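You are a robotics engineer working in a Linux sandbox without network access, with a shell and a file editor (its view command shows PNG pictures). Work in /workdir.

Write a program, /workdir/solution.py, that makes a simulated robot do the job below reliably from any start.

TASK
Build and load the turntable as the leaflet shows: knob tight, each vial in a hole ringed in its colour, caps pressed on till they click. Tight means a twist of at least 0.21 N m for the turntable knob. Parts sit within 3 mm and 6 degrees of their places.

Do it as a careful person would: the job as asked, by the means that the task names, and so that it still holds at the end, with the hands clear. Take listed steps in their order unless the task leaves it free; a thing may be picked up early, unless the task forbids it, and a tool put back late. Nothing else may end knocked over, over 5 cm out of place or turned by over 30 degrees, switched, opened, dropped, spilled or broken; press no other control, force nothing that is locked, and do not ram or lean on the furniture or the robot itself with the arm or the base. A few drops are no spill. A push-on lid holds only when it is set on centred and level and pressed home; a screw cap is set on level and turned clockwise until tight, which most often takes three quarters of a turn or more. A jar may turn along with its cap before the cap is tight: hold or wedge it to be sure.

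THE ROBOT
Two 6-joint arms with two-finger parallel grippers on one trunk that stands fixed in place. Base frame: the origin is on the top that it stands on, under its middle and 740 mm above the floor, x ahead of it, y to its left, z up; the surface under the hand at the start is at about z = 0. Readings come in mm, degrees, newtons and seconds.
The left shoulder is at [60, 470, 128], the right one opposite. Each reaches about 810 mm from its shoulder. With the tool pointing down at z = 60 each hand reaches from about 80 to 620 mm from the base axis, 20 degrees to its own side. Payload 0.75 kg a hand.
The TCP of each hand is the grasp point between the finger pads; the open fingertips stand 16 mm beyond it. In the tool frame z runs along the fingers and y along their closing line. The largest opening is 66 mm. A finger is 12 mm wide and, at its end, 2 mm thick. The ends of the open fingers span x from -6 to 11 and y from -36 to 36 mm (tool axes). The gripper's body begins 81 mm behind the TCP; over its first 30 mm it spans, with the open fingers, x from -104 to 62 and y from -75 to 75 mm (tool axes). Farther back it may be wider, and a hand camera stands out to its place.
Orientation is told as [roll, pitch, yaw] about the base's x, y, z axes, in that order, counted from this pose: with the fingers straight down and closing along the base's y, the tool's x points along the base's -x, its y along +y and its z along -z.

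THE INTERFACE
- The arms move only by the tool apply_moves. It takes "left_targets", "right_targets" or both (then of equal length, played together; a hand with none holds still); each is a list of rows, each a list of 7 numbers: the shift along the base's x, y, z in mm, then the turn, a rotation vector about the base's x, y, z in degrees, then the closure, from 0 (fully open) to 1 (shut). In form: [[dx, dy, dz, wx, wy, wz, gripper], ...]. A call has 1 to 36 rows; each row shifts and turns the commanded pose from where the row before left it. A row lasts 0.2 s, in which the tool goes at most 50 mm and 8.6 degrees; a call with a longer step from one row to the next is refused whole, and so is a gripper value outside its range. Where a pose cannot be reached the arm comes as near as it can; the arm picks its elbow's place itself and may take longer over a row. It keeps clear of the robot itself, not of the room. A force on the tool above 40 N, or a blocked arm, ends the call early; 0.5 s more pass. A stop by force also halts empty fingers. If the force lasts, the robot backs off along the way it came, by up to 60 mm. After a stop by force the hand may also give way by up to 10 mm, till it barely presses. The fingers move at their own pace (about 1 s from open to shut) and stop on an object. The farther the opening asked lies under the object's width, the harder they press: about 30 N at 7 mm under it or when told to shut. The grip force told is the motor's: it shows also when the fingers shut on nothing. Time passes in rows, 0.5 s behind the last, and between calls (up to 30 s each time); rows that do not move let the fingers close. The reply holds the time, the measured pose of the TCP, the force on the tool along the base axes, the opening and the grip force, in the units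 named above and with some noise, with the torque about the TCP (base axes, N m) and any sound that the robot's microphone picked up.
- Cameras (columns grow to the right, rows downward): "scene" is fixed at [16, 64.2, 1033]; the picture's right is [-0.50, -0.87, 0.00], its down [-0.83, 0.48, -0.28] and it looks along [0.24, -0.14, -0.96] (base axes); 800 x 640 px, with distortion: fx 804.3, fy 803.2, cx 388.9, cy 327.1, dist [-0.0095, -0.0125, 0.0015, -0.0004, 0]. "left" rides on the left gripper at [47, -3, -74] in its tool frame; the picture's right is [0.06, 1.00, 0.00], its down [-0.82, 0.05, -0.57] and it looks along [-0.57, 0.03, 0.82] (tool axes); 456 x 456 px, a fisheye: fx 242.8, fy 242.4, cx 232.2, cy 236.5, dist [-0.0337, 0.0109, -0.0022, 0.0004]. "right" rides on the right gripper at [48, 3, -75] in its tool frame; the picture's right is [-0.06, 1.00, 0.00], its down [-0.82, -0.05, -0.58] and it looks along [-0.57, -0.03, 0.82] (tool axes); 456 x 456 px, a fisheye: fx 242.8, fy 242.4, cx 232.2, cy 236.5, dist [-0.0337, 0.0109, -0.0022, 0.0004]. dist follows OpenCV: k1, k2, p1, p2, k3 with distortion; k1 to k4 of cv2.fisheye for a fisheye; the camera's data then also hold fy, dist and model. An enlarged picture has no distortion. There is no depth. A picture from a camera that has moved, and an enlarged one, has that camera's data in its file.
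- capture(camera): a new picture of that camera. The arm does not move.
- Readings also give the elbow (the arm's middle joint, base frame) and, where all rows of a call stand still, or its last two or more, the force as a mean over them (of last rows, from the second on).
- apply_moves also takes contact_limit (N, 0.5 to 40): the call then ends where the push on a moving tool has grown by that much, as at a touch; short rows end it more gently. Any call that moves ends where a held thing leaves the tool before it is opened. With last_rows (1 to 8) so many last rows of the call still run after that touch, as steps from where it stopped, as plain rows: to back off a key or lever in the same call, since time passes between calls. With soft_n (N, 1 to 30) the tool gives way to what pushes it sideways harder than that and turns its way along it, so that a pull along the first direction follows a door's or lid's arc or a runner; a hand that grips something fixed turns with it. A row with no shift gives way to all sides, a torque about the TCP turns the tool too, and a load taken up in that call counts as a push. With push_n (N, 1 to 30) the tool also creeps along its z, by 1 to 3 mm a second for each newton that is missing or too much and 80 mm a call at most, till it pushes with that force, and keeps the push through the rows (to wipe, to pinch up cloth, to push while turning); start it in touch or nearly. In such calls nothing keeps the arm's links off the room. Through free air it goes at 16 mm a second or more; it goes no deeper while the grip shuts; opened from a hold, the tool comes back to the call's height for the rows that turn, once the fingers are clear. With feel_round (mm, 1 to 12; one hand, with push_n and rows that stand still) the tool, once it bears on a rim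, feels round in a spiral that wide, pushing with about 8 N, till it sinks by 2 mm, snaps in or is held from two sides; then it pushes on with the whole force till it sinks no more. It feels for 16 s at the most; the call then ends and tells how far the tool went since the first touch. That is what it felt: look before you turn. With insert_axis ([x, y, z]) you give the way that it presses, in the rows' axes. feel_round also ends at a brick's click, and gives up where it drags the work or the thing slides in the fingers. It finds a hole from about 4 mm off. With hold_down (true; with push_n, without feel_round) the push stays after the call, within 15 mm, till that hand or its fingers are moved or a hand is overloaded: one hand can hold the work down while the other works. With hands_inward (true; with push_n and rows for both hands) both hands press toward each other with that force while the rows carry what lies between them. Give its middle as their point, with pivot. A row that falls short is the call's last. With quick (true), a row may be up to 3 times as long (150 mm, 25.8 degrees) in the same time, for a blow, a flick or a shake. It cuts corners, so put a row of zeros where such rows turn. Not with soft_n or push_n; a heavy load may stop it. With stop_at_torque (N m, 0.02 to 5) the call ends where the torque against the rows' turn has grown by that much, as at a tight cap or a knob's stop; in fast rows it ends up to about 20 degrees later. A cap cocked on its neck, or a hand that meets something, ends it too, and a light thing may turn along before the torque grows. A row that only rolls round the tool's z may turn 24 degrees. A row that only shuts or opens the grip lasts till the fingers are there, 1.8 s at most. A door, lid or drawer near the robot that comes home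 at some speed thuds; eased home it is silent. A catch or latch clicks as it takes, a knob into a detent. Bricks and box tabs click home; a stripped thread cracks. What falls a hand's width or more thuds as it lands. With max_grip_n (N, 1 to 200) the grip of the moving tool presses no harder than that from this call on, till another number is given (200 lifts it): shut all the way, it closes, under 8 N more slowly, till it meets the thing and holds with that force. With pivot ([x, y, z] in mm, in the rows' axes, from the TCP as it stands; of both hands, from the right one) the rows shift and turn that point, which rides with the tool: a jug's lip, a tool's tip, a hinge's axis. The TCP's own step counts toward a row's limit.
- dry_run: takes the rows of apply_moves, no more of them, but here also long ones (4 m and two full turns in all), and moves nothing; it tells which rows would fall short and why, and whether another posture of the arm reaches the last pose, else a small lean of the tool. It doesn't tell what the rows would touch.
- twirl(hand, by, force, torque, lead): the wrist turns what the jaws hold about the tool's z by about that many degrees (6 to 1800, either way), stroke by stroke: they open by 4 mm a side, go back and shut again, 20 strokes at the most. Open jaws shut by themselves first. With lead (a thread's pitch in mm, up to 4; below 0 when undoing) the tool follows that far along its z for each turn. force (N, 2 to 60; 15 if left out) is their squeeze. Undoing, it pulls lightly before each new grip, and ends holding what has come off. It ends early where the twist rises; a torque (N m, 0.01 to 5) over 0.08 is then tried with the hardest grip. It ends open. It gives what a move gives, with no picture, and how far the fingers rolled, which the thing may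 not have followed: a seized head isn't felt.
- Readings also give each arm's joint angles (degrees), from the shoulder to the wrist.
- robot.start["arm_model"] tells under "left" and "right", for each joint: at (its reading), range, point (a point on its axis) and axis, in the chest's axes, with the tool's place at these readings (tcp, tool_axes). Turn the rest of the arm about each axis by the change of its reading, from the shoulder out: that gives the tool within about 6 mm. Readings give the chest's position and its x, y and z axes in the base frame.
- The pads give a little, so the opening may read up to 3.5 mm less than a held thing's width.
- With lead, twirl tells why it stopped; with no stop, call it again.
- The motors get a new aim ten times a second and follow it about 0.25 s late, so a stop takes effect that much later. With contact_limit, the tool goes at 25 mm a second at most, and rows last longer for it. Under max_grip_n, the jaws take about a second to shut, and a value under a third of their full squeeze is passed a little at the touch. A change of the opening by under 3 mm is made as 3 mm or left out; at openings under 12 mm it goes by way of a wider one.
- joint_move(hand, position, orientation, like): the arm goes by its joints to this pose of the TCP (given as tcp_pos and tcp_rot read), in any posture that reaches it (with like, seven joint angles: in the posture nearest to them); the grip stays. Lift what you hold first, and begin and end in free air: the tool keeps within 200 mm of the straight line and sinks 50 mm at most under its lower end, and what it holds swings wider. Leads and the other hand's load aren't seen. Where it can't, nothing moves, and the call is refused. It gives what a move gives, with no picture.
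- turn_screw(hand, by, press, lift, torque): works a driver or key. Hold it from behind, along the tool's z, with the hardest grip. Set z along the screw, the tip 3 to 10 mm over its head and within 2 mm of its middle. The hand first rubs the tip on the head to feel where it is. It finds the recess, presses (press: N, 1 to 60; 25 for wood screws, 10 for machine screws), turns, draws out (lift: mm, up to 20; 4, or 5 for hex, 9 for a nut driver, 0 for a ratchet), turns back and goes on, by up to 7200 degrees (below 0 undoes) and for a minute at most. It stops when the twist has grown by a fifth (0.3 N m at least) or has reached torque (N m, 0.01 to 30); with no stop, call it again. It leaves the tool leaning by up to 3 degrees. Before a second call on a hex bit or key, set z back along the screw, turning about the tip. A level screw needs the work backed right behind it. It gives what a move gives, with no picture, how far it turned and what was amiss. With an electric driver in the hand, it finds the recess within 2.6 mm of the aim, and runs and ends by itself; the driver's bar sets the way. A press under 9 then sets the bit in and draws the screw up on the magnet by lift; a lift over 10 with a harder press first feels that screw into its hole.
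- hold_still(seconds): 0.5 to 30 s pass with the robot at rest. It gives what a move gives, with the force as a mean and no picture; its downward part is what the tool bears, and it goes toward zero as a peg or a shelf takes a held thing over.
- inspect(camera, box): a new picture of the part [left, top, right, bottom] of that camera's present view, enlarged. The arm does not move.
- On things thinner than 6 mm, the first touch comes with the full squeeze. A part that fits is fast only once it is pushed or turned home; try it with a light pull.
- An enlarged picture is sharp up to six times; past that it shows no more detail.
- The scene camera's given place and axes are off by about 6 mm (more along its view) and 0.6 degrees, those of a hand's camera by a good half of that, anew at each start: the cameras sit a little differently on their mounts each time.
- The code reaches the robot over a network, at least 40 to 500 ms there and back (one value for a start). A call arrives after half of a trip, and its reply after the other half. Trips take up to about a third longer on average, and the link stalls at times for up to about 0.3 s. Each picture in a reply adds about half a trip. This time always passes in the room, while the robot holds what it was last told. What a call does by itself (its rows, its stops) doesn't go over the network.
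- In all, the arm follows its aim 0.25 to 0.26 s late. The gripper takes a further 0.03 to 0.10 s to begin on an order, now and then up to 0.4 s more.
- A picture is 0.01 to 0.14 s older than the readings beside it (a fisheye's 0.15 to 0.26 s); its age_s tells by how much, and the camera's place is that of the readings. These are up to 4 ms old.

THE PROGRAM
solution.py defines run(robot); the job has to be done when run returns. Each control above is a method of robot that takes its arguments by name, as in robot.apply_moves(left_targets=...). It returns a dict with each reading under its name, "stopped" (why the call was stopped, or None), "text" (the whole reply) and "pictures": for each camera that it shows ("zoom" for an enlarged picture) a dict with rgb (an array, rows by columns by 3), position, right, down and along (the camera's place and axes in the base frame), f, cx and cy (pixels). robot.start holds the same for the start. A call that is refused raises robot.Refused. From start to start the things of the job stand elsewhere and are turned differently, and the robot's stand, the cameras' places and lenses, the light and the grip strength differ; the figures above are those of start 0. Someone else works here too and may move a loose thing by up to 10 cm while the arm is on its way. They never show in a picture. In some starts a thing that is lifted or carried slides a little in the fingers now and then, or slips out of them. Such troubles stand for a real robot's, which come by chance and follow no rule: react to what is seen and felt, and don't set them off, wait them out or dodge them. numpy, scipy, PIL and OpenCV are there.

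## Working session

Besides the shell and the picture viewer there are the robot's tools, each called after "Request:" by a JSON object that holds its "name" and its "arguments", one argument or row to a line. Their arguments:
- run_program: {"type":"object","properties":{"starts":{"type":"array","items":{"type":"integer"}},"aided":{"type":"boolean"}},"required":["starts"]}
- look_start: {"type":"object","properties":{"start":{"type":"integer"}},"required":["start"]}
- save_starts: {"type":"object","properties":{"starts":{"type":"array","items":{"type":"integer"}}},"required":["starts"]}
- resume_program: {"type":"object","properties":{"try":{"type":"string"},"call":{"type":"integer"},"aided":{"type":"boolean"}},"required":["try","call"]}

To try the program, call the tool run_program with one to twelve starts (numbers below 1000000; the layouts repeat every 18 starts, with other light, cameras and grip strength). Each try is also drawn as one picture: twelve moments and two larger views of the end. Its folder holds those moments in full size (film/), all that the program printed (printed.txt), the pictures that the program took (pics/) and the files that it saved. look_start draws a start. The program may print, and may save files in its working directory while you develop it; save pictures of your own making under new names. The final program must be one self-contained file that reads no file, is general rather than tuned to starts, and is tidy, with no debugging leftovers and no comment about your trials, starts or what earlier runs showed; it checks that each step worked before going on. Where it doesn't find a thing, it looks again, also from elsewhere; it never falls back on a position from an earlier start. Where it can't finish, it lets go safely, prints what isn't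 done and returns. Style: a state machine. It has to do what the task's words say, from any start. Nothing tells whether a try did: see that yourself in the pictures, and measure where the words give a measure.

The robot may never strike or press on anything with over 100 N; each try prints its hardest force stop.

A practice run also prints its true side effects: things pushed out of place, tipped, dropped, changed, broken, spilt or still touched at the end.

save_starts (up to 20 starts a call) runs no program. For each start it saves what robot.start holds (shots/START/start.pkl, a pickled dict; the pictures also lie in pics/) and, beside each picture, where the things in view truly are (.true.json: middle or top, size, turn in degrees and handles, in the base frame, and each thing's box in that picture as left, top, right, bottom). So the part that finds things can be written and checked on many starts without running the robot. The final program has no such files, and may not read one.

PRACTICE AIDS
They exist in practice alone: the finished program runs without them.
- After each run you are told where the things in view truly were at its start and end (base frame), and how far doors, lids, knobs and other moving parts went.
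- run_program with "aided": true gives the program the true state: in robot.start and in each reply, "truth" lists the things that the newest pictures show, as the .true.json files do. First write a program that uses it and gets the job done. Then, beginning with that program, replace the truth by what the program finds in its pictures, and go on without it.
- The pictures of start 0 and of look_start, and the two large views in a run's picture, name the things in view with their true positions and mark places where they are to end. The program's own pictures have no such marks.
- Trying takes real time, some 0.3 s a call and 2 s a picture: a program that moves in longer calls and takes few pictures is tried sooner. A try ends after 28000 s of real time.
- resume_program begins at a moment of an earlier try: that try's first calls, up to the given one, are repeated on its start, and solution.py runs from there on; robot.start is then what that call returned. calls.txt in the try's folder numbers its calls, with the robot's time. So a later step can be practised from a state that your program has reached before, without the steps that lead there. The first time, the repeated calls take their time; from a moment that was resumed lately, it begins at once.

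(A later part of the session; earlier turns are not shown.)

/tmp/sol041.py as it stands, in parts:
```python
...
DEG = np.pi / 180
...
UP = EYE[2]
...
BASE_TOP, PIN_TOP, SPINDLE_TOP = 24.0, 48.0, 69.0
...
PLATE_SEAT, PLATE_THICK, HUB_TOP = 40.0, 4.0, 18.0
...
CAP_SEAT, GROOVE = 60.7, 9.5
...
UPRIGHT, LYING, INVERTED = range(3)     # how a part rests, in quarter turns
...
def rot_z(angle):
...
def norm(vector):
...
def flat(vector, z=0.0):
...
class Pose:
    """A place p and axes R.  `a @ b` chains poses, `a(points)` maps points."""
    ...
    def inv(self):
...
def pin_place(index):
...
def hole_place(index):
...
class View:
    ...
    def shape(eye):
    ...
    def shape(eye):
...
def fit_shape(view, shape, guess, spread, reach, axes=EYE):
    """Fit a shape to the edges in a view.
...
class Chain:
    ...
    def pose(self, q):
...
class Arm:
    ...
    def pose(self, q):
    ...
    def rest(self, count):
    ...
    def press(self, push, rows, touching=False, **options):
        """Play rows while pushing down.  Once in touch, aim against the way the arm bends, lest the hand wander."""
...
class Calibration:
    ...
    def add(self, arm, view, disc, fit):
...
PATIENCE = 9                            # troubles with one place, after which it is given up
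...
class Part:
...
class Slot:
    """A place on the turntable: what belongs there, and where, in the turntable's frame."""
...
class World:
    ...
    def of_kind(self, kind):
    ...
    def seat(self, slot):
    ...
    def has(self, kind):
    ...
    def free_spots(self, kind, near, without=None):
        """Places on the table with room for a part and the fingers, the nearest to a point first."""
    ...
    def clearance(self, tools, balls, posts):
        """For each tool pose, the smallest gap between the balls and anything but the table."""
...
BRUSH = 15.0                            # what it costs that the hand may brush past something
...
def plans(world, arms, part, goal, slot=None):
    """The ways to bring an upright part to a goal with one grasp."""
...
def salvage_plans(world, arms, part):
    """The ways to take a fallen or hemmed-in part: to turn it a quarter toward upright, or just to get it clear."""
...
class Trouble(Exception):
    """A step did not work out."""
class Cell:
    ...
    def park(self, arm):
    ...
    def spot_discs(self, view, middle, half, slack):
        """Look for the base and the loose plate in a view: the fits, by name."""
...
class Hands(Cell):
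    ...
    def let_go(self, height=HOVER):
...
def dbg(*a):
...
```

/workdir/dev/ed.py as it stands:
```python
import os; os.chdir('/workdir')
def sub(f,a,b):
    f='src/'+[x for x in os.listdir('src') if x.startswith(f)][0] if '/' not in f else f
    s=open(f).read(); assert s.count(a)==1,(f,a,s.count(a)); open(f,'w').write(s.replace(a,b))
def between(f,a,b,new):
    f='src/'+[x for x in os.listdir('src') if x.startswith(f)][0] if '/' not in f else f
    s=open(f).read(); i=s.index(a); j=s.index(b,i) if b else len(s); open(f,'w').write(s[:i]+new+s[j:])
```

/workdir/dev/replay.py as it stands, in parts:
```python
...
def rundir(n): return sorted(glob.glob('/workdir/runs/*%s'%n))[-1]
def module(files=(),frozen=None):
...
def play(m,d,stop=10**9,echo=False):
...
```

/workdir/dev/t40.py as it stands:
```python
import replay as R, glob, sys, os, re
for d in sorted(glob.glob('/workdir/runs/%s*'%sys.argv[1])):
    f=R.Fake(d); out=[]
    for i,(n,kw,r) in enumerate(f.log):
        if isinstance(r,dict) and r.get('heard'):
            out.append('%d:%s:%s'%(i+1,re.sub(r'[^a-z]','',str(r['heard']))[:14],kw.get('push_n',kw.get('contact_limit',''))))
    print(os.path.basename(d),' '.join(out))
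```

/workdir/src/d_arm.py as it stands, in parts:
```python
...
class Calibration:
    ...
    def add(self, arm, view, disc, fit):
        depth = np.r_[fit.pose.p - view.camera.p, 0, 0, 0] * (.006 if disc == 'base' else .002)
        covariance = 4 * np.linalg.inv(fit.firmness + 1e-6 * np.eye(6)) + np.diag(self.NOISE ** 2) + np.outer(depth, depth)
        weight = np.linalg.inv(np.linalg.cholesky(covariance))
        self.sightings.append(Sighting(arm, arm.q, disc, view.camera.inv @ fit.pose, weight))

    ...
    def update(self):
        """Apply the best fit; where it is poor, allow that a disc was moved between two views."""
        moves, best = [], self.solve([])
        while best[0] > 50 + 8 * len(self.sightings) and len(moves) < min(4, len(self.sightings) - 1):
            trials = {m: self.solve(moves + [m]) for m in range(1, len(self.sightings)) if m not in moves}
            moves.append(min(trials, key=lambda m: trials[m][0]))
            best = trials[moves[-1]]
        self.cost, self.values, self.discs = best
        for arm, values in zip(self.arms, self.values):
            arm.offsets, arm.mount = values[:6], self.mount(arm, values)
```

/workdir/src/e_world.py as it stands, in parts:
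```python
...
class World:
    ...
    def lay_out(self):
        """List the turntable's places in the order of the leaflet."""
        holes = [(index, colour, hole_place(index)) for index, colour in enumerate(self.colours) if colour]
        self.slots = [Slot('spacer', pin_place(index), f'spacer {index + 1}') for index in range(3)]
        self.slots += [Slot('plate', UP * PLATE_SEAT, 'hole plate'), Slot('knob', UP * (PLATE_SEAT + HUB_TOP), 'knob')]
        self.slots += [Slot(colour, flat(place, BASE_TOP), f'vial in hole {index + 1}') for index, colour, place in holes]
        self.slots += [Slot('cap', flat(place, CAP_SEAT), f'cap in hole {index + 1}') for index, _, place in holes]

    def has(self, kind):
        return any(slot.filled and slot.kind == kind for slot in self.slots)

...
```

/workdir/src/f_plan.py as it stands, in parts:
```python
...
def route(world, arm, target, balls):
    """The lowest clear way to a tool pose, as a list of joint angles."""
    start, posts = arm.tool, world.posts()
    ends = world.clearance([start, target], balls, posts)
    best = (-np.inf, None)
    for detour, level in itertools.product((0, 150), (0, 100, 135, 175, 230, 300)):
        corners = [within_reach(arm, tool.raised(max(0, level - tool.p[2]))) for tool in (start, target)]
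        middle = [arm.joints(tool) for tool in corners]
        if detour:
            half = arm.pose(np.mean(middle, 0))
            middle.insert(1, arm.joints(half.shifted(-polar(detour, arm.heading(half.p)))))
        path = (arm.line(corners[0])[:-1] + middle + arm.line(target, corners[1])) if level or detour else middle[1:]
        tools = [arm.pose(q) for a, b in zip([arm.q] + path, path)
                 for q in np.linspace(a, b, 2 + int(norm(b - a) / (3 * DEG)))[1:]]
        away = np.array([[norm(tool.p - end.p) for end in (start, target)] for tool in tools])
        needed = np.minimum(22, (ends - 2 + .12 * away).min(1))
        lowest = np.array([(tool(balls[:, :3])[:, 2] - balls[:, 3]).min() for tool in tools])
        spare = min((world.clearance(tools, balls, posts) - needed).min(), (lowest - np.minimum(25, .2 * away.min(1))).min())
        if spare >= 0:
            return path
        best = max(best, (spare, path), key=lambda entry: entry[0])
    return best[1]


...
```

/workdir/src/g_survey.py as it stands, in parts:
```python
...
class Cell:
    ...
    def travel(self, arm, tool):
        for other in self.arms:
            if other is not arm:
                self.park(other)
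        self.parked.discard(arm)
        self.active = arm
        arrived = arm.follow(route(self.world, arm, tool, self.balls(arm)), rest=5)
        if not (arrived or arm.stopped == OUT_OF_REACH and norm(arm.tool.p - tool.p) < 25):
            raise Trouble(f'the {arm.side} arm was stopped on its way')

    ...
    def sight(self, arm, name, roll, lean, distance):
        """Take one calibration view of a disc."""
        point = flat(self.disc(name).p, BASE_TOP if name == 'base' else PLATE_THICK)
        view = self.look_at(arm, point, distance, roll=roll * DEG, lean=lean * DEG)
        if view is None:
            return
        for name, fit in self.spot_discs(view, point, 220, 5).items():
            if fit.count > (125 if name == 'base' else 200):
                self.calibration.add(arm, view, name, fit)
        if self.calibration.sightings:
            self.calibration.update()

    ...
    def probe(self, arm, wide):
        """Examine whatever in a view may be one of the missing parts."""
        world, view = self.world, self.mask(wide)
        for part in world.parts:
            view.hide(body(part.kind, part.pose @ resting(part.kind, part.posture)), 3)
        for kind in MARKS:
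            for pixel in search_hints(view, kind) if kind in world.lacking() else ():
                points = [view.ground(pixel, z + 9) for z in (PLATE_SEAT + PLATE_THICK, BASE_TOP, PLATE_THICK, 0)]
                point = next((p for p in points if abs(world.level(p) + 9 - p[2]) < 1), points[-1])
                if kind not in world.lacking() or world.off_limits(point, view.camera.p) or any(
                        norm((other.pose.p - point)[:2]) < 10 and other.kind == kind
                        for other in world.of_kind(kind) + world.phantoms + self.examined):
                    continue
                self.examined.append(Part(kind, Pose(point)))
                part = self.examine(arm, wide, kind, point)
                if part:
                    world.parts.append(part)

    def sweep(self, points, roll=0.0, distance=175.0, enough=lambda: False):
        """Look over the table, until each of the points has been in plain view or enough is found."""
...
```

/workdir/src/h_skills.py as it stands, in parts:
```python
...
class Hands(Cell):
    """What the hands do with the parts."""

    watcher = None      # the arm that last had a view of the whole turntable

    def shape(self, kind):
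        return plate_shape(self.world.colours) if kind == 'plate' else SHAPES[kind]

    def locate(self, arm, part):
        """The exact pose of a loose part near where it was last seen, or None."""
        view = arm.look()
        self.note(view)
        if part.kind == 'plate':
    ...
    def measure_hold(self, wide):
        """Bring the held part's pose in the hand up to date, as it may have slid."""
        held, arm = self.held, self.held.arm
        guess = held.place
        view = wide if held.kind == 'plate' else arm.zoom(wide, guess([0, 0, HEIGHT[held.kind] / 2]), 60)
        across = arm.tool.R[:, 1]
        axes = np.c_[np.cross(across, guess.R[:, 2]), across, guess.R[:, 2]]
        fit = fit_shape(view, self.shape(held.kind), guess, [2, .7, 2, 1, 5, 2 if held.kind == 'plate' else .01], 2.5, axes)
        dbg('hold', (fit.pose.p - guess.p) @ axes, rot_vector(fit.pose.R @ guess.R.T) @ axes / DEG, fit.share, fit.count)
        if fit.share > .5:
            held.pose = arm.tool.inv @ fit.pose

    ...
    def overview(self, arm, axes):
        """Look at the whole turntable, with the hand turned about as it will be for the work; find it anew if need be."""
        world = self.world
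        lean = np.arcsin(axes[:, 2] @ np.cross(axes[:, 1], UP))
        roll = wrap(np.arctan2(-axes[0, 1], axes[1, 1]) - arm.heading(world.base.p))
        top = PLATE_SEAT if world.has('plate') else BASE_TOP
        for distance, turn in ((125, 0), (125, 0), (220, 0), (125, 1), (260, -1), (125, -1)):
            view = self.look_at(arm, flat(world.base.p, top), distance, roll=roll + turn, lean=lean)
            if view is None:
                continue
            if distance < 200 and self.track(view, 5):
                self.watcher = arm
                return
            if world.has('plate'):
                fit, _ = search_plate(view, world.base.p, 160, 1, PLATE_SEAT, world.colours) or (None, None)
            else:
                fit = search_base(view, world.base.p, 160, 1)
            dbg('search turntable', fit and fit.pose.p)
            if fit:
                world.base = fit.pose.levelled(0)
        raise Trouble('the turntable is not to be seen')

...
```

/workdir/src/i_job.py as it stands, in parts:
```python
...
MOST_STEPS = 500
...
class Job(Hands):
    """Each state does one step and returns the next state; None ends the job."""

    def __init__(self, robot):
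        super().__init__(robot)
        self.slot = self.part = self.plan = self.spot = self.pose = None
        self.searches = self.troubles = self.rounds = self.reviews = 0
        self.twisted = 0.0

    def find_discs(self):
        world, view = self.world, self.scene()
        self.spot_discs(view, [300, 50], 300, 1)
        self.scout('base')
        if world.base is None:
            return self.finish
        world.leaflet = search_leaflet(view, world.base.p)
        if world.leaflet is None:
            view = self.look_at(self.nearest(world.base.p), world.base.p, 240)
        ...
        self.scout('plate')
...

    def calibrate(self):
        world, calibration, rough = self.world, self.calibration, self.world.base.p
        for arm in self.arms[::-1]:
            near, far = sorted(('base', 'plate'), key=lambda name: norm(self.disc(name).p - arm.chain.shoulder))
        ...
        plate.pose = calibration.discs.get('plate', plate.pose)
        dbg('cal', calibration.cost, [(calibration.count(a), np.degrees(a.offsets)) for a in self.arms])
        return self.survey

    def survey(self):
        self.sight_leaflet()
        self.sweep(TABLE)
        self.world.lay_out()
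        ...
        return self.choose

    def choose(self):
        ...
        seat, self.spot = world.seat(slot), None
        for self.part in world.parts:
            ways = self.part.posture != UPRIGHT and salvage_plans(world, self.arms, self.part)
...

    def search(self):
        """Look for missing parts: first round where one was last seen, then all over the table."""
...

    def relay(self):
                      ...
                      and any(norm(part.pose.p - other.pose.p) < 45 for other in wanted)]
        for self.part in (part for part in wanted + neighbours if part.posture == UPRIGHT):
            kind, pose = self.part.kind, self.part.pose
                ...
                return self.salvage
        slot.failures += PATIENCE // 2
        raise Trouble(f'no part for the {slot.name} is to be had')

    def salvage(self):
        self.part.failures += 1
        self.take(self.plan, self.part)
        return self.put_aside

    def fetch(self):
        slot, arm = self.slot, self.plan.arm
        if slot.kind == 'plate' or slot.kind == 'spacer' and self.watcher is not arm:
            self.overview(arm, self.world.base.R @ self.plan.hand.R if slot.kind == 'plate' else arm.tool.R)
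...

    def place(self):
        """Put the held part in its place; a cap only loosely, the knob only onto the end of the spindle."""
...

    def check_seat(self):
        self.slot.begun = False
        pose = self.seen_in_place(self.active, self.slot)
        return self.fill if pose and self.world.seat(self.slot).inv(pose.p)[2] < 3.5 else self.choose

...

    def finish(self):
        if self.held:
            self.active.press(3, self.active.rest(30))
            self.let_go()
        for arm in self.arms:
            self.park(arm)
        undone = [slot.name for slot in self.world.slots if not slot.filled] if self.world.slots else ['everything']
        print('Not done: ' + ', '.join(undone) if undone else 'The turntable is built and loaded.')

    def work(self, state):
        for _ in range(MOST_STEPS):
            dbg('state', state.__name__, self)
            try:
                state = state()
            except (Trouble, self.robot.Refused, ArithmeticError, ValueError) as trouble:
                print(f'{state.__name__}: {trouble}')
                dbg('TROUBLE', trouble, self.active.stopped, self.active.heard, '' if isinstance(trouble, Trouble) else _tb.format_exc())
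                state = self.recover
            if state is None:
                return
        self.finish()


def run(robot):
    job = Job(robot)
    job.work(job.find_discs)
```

```bash
cd /workdir; grep TROUBLE runs/0{34,35,36,37,40,41}_*/dbg.txt | grep -v 'not where' | sed 's/runs.//; s/.dbg.txt//' | awk '{k=$1; sub(/:.*/,"",k); c[k]++; if (c[k]<=2) print}' | cut -c1-230; echo; for d in runs/0{34,35,36,37,40,41}_*; do n=$(grep -c 'salvage\|slipped' $d/dbg.txt); [ $n -gt 0 ] && echo $d $n; done; grep -h 'TROUBLE.*not where' -B3 runs/0{36,37,40,41}_*/dbg.txt | cut -c1-120 | head -50
```

```text
034_start11:[445] TROUBLE the hand cannot bring the cap in hole 1 to its place   
034_start11:[474] TROUBLE the hand cannot bring the cap in hole 1 to its place   
034_start18:[404] TROUBLE the hand cannot bring the vial in hole 5 to its place   
034_start20:[483] TROUBLE the hand cannot bring the cap in hole 1 to its place   
034_start20:[512] TROUBLE the hand cannot bring the cap in hole 1 to its place   
035_start25:[517] TROUBLE the cap does not click   
035_start25:[608] TROUBLE the right arm was stopped on its way stopped in row 5: the held thing left the tool  
035_start27:[590] TROUBLE the right arm was stopped on its way stopped in row 9: the held thing left the tool thud 
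036_start26:[610] TROUBLE the right arm was stopped on its way stopped in row 13: the held thing left the tool thud 
036_start34:[246] TROUBLE the knob is not in its place   
040_start50:[250] TROUBLE no part for the hole plate is to be had   
040_start50:[252] TROUBLE no part for the hole plate is to be had   

runs/034_start20 1
runs/034_start22 1
runs/035_start24 1
runs/035_start25 1
runs/035_start27 4
runs/036_start26 4
runs/037_start37 1
runs/037_start38 1
runs/037_start40 1
runs/037_start43 1
runs/041_start55 1
runs/041_start56 1
runs/041_start58 1
runs/041_start61 1
[522] in place [-0.1  0.2 -0.7] 1.0 40
[522] == cap in hole 4 right 0.0 0.01 [114.9 -86.7  -0.0]
[526] examine cap [114.9 -86.7   6.3] 0 0.0 100 [114.9 -86.7   0.0] 0.0
[526] TROUBLE the cap is not where it was   
--
[612] search 0 ['cap'] [272.9 -44.0   0.0]
[614] == cap in hole 6 right 10.0 1.54 [476.3 -58.9   0.0]
[617] examine cap [476.3 -58.9   6.4] 0 0.0 100 [476.3 -58.9   0.0] 0.0
[617] TROUBLE the cap is not where it was   
--
[651] examine cap [275.0 -18.1   9.0] 1 0.15 132 [283.5 -28.3  -0.1] 159.38
[653] == cap in hole 6 right 10.0 0.27 [ 324.9 -164.7    0.0]
[657] examine cap [ 324.9 -164.7    6.4] 0 0.0 100 [ 324.9 -164.7    0.0] 0.0
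[657] TROUBLE the cap is not where it was   
--
[659] search 0 ['cap'] [ 324.9 -164.7    0.0]
[661] == cap in hole 6 left 27.0 9.59 [454.9  -1.3   0.0]
[665] examine cap [454.9  -1.3   6.4] 0 0.0 100 [454.9  -1.3   0.0] 0.0
[665] TROUBLE the cap is not where it was   
--
[409] bear 7 [-0.9 -0.3 -0.6]  [ 0.7 -0.4  5.4] 
[411] == cap in hole 1 right 0.0 0.0 [ 268.1 -229.1   -0.0]
[414] examine cap [ 268.1 -229.1    6.3] 0 0.0 100 [ 268.1 -229.1    0.0] 0.0
[414] TROUBLE the cap is not where it was   
--
[458] in place [ 0.4 -0.2  0.5] 1.0 40
[458] == cap in hole 2 right 0.0 0.01 [ 248.3 -324.0   -0.0]
[462] examine cap [ 248.3 -324.0    6.3] 0 0.0 100 [ 248.3 -324.0    0.0] 0.0
[462] TROUBLE the cap is not where it was   
--
[121] == spacer 3 left 10.0 0.25 [ 79.5 109.1  -0.0]
[124] turntable [ 0.7  1.1 -0.1] [ 0.0  0.4 -0.2] 0.92 146
[127] examine spacer [ 79.5 109.1   8.0] 0 0.0 88 [ 79.5 109.1   0.0] 0.0
[127] TROUBLE the spacer is not where it was   
--
[353] bear 7 [-0.6  0.2 -0.2]  [3.4 4.3 8.1] 
[355] == vial in hole 4 left 0.0 0.35 [402.5  61.4   0.0]
[359] examine orange [402.5  61.4  22.5] 0 0.0 80 [402.5  61.4   0.0] 0.0
[359] TROUBLE the orange is not where it was   
--
[100] == spacer 2 left 10.0 0.28 [253.8 243.0   0.0]
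[103] turntable [ 0.6 -1.0  0.6] [-0.3  0.7 -0.6] 0.98 146
[106] examine spacer [253.8 243.0   8.0] 0 0.0 88 [253.8 243.0   0.0] 0.0
[106] TROUBLE the spacer is not where it was   
--
[550] in place [-0.4  0.7  0.5] 1.0 40
[550] == cap in hole 5 right 0.0 0.0 [ 255.2 -375.9   -0.0]
[553] examine cap [ 255.2 -375.9    6.3] 0 0.0 100 [ 255.2 -375.9    0.0] 0.0
[553] TROUBLE the cap is not where it was   
--
```

```bash
cd /workdir/dev; cat > /tmp/e.py <<'E'
from ed import sub, between
sub('d_arm',"""        covariance = 4 * np.linalg.inv(fit.firmness + 1e-6 * np.eye(6)) + np.diag(self.NOISE ** 2) + np.outer(depth, depth)
""","""        covariance = 4 * np.linalg.inv(fit.firmness + 1e-6 * np.eye(6))
        covariance += np.diag(self.NOISE ** 2) + np.outer(depth, depth)
""")
sub('d_arm',"self.cost, self.values, self.discs = best","_, self.values, self.discs = best")
sub('i_job',"dbg('cal', calibration.cost, ","dbg('cal', ")
between('e_world',"        holes = [(index, colour","    def has(","""        holes = [(index + 1, colour, hole_place(index)) for index, colour in enumerate(self.colours) if colour]
        self.slots = [Slot('spacer', pin_place(index), f'spacer {index + 1}') for index in range(3)]
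        self.slots += [Slot('plate', UP * PLATE_SEAT, 'hole plate'), Slot('knob', UP * (PLATE_SEAT + HUB_TOP), 'knob')]
        self.slots += [Slot(colour, flat(place, BASE_TOP), f'vial in hole {number}') for number, colour, place in holes]
        self.slots += [Slot('cap', flat(place, CAP_SEAT), f'cap in hole {number}') for number, _, place in holes]

""")
sub('f_plan',"""        spare = min((world.clearance(tools, balls, posts) - needed).min(), (lowest - np.minimum(25, .2 * away.min(1))).min())
""","""        spare = np.min([world.clearance(tools, balls, posts) - needed, lowest - np.minimum(25, .2 * away.min(1))])
""")
sub('h_skills',"""        fit = fit_shape(view, self.shape(held.kind), guess, [2, .7, 2, 1, 5, 2 if held.kind == 'plate' else .01], 2.5, axes)
""","""        spread = [2, .7, 2, 1, 5, 2 if held.kind == 'plate' else .01]
        fit = fit_shape(view, self.shape(held.kind), guess, spread, 2.5, axes)
""")
sub('h_skills',"Look at the whole turntable, with the hand turned about as it will be for the work; find it anew if need be.","Look at the whole turntable, the hand turned about as it will be for the work; find it anew if need be.")
sub('h_skills',"""    watcher = None      # the arm that last had a view of the whole turntable
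""","""    def __init__(self, robot):
        super().__init__(robot)
        self.watcher = None     # the arm that last had a view of the whole turntable
""")
sub('g_survey',"""raise Trouble(f'the {arm.side} arm was stopped on its way')""","""raise Trouble(f'the {arm.side} arm did not arrive ({arm.stopped})')""")
sub('g_survey',"""        for name, fit in self.spot_discs(view, point, 220, 5).items():
            if fit.count > (125 if name == 'base' else 200):
                self.calibration.add(arm, view, name, fit)
""","""        for disc, fit in self.spot_discs(view, point, 220, 5).items():
            if fit.count > (125 if disc == 'base' else 200):
                self.calibration.add(arm, view, disc, fit)
""")
sub('i_job','''    """Each state does one step and returns the next state; None ends the job."""
''','''    """The state machine.  Each state does one step, checks it, and returns the next state.

    find_discs -> calibrate -> survey -> choose
    choose -> fetch -> place -> choose                                  a spacer, the plate, a vial
                       place -> turn_knob <-> check_knob -> fill        the knob
                       place -> check_cap <-> press_cap, then fill      a cap
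    choose -> search -> choose                                          a part is missing
    choose -> (relay ->) salvage -> put_aside -> choose                 a part has fallen, or is hard to get at
    choose -> resume -> check_seat, check_knob or check_cap             a part is in its place, but not fast
    choose -> review -> finish                                          nothing is left to do
    A Trouble in any state leads to recover, and from there to choose or finish.
    """
''')
between('i_job',"        for self.part in world.parts:","    def search(self)",'''        for part in world.parts:
            ways = part.posture != UPRIGHT and salvage_plans(world, self.arms, part)
            if ways and (part.kind == slot.kind or part.failures < 3 and ways[0].cost < BRUSH + 10):
                self.part, self.plan = part, ways[part.failures // 2 * 3 % len(ways)]
                dbg('== salvage', self.part.kind, self.part.posture, '->', self.plan.posture, self.plan.arm.side, self.plan.width, np.arccos(-self.plan.hand.R[2, 2]) / DEG, self.plan.cost, self.part.pose.p)
                return self.salvage
        ready = [part for part in world.of_kind(slot.kind) if part.posture == UPRIGHT and not part.propped]
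        for part in sorted(ready, key=lambda part: norm(part.pose.p - seat.p) + 500 * (part.failures - part.likeness)):
            ways = plans(world, self.arms, part, seat, slot)
            if ways:
                self.part, self.plan = part, ways[part.failures % len(ways)]
                dbg('==', slot.name, self.plan.arm.side, np.arccos(-self.plan.hand.R[2, 2]) / DEG, self.plan.cost, self.part.pose.p)
                return self.fetch
        return self.relay

''')
between('i_job',"        for self.part in (part for part in wanted","        slot.failures += PATIENCE // 2\n        raise Trouble(f'no part",'''        for part in (part for part in wanted + neighbours if part.posture == UPRIGHT):
            only_clearing = part.kind != slot.kind or part.propped
            for spot in world.free_spots(part.kind, (part.pose.p + 2 * seat.p) / 3, part)[:60:3]:
                spot = spot @ Pose(R=rot_z(part.pose.yaw))
                ways = plans(world, self.arms, part, spot)
                if ways and (only_clearing or plans(world, self.arms, Part(part.kind, spot), seat, slot)):
                    self.part, self.plan, self.spot = part, ways[0], spot
                    dbg('== relay', slot.name, part.kind, self.plan.arm.side, self.plan.cost, part.pose.p, spot.p)
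                    return self.salvage
        for part in wanted + neighbours if slot.kind != 'plate' else ():
            ways = salvage_plans(world, self.arms, part)
            if ways:
                self.part, self.plan = part, ways[part.failures % len(ways)]
                return self.salvage
''')
between('i_job',"    def finish(self):","def run(robot)",'''    def finish(self):
        """Set down whatever is still held, and take both hands away."""
        if self.held:
            self.active.press(3, self.active.rest(30))
            self.let_go()
        for arm in self.arms:
            self.park(arm)

    def work(self, state):
        for steps_left in range(MOST_STEPS, 0, -1):
            state = state if steps_left > 2 else self.finish
            dbg('state', state.__name__, self)
            try:
                state = state()
            except (Trouble, self.robot.Refused, ArithmeticError, LookupError, ValueError, cv2.error) as trouble:
                print(f'{state.__name__}: {trouble}')
                dbg('TROUBLE', trouble, self.active.stopped, self.active.heard, '' if isinstance(trouble, Trouble) else _tb.format_exc())
                state = self.recover
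            if state is None:
                break
        undone = [slot.name for slot in self.world.slots if not slot.filled] if self.world.slots else ['everything']
        print('Not done: ' + ', '.join(undone) if undone else 'The turntable is built and loaded.')


''')
sub('i_job','''    def find_discs(self):
''','''    def find_discs(self):
        """Find the base, the leaflet and the plate roughly: in the scene picture, or else with a hand's camera."""
''')
sub('i_job','''    def calibrate(self):
''','''    def calibrate(self):
        """View a disc from several sides with each hand, to learn where the fingers and cameras truly are."""
''')
sub('i_job','''    def survey(self):
''','''    def survey(self):
        """Map the leaflet, the rack and all loose parts."""
''')
sub('i_job','''    def salvage(self):
''','''    def salvage(self):
        """Take a part that is to be put down elsewhere on the table."""
''')
sub('i_job','''    def fetch(self):
''','''    def fetch(self):
        """Take the part for the next place."""
''')
sub('i_job','''    def check_seat(self):
''','''    def check_seat(self):
        """A spacer or a vial that slipped out over its place may have dropped right into it."""
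''')
E
PYTHONPATH=. python3 /tmp/e.py; cd ..; grep -n '.\{121,\}' src/*.py | grep -v 'dbg(' | cut -c1-170; sed -n '/def recover/,/def review/p' src/i_job.py; python3 dev/build.py; cd dev; python3 - <<'E'
import replay as R
m=R.module()
f=R.play(m,R.rundir('041_start55')); print(f.i,len(f.log))
E
```

```text
    def recover(self):
        """After a trouble: get the hand clear, put down what it holds, and choose anew."""
        world, slot, arm, held = self.world, self.slot, self.active, self.held
        self.troubles += 1
        if slot:
            slot.failures += 1
        if held and not self.holds(arm, held.width):
            slot.begun = held.kind == slot.kind != 'plate' and norm(self.foot(slot)[:2]) < 10
            world.last_seen, world.phantoms, self.held, self.searches = flat(held.place.p), [], None, 0
        if not self.held:
            arm.grip(min(FULL_GAP, arm.gap + 12))
        self.rise(arm)
        if self.troubles > 4 * PATIENCE:
            return self.finish
        if self.held:
            return self.put_aside
        return self.choose if world.slots else self.find_discs

    def review(self):
 built
The turntable is built and loaded.
calls 653 real 50
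653 653
```

```bash
cd /workdir/dev; cat > /tmp/e.py <<'E'
from ed import sub, between
sub('g_survey',"        self.held = self.active = None\n","        self.held, self.active = None, self.arms[0]\n")
E
PYTHONPATH=. python3 /tmp/e.py; cd ..; python3 dev/build.py; cat > dev/sum.sh <<'E'
cd /workdir/dev
for d in ../runs/$1_*; do echo $(basename $d) "twist:" $(grep '] twist' $d/dbg.txt | awk '{print $3}' | sort -n | tail -1) "troubles:" $(grep -c TROUBLE $d/dbg.txt) "corners:" $(grep '] corner' $d/dbg.txt | grep -c None)/$(grep -c '] corner' $d/dbg.txt) $(grep -h '] found' $d/dbg.txt | cut -d' ' -f3- | tr -dc "0-9"); done
python3 t40.py $1 | awk '{s=0;o="";for(i=2;i<=NF;i++){if($i~/snap/)s++;else o=o" "$i};printf "%s:%d%s; ",$1,s,o}'; echo
E
```

```text
 built
```

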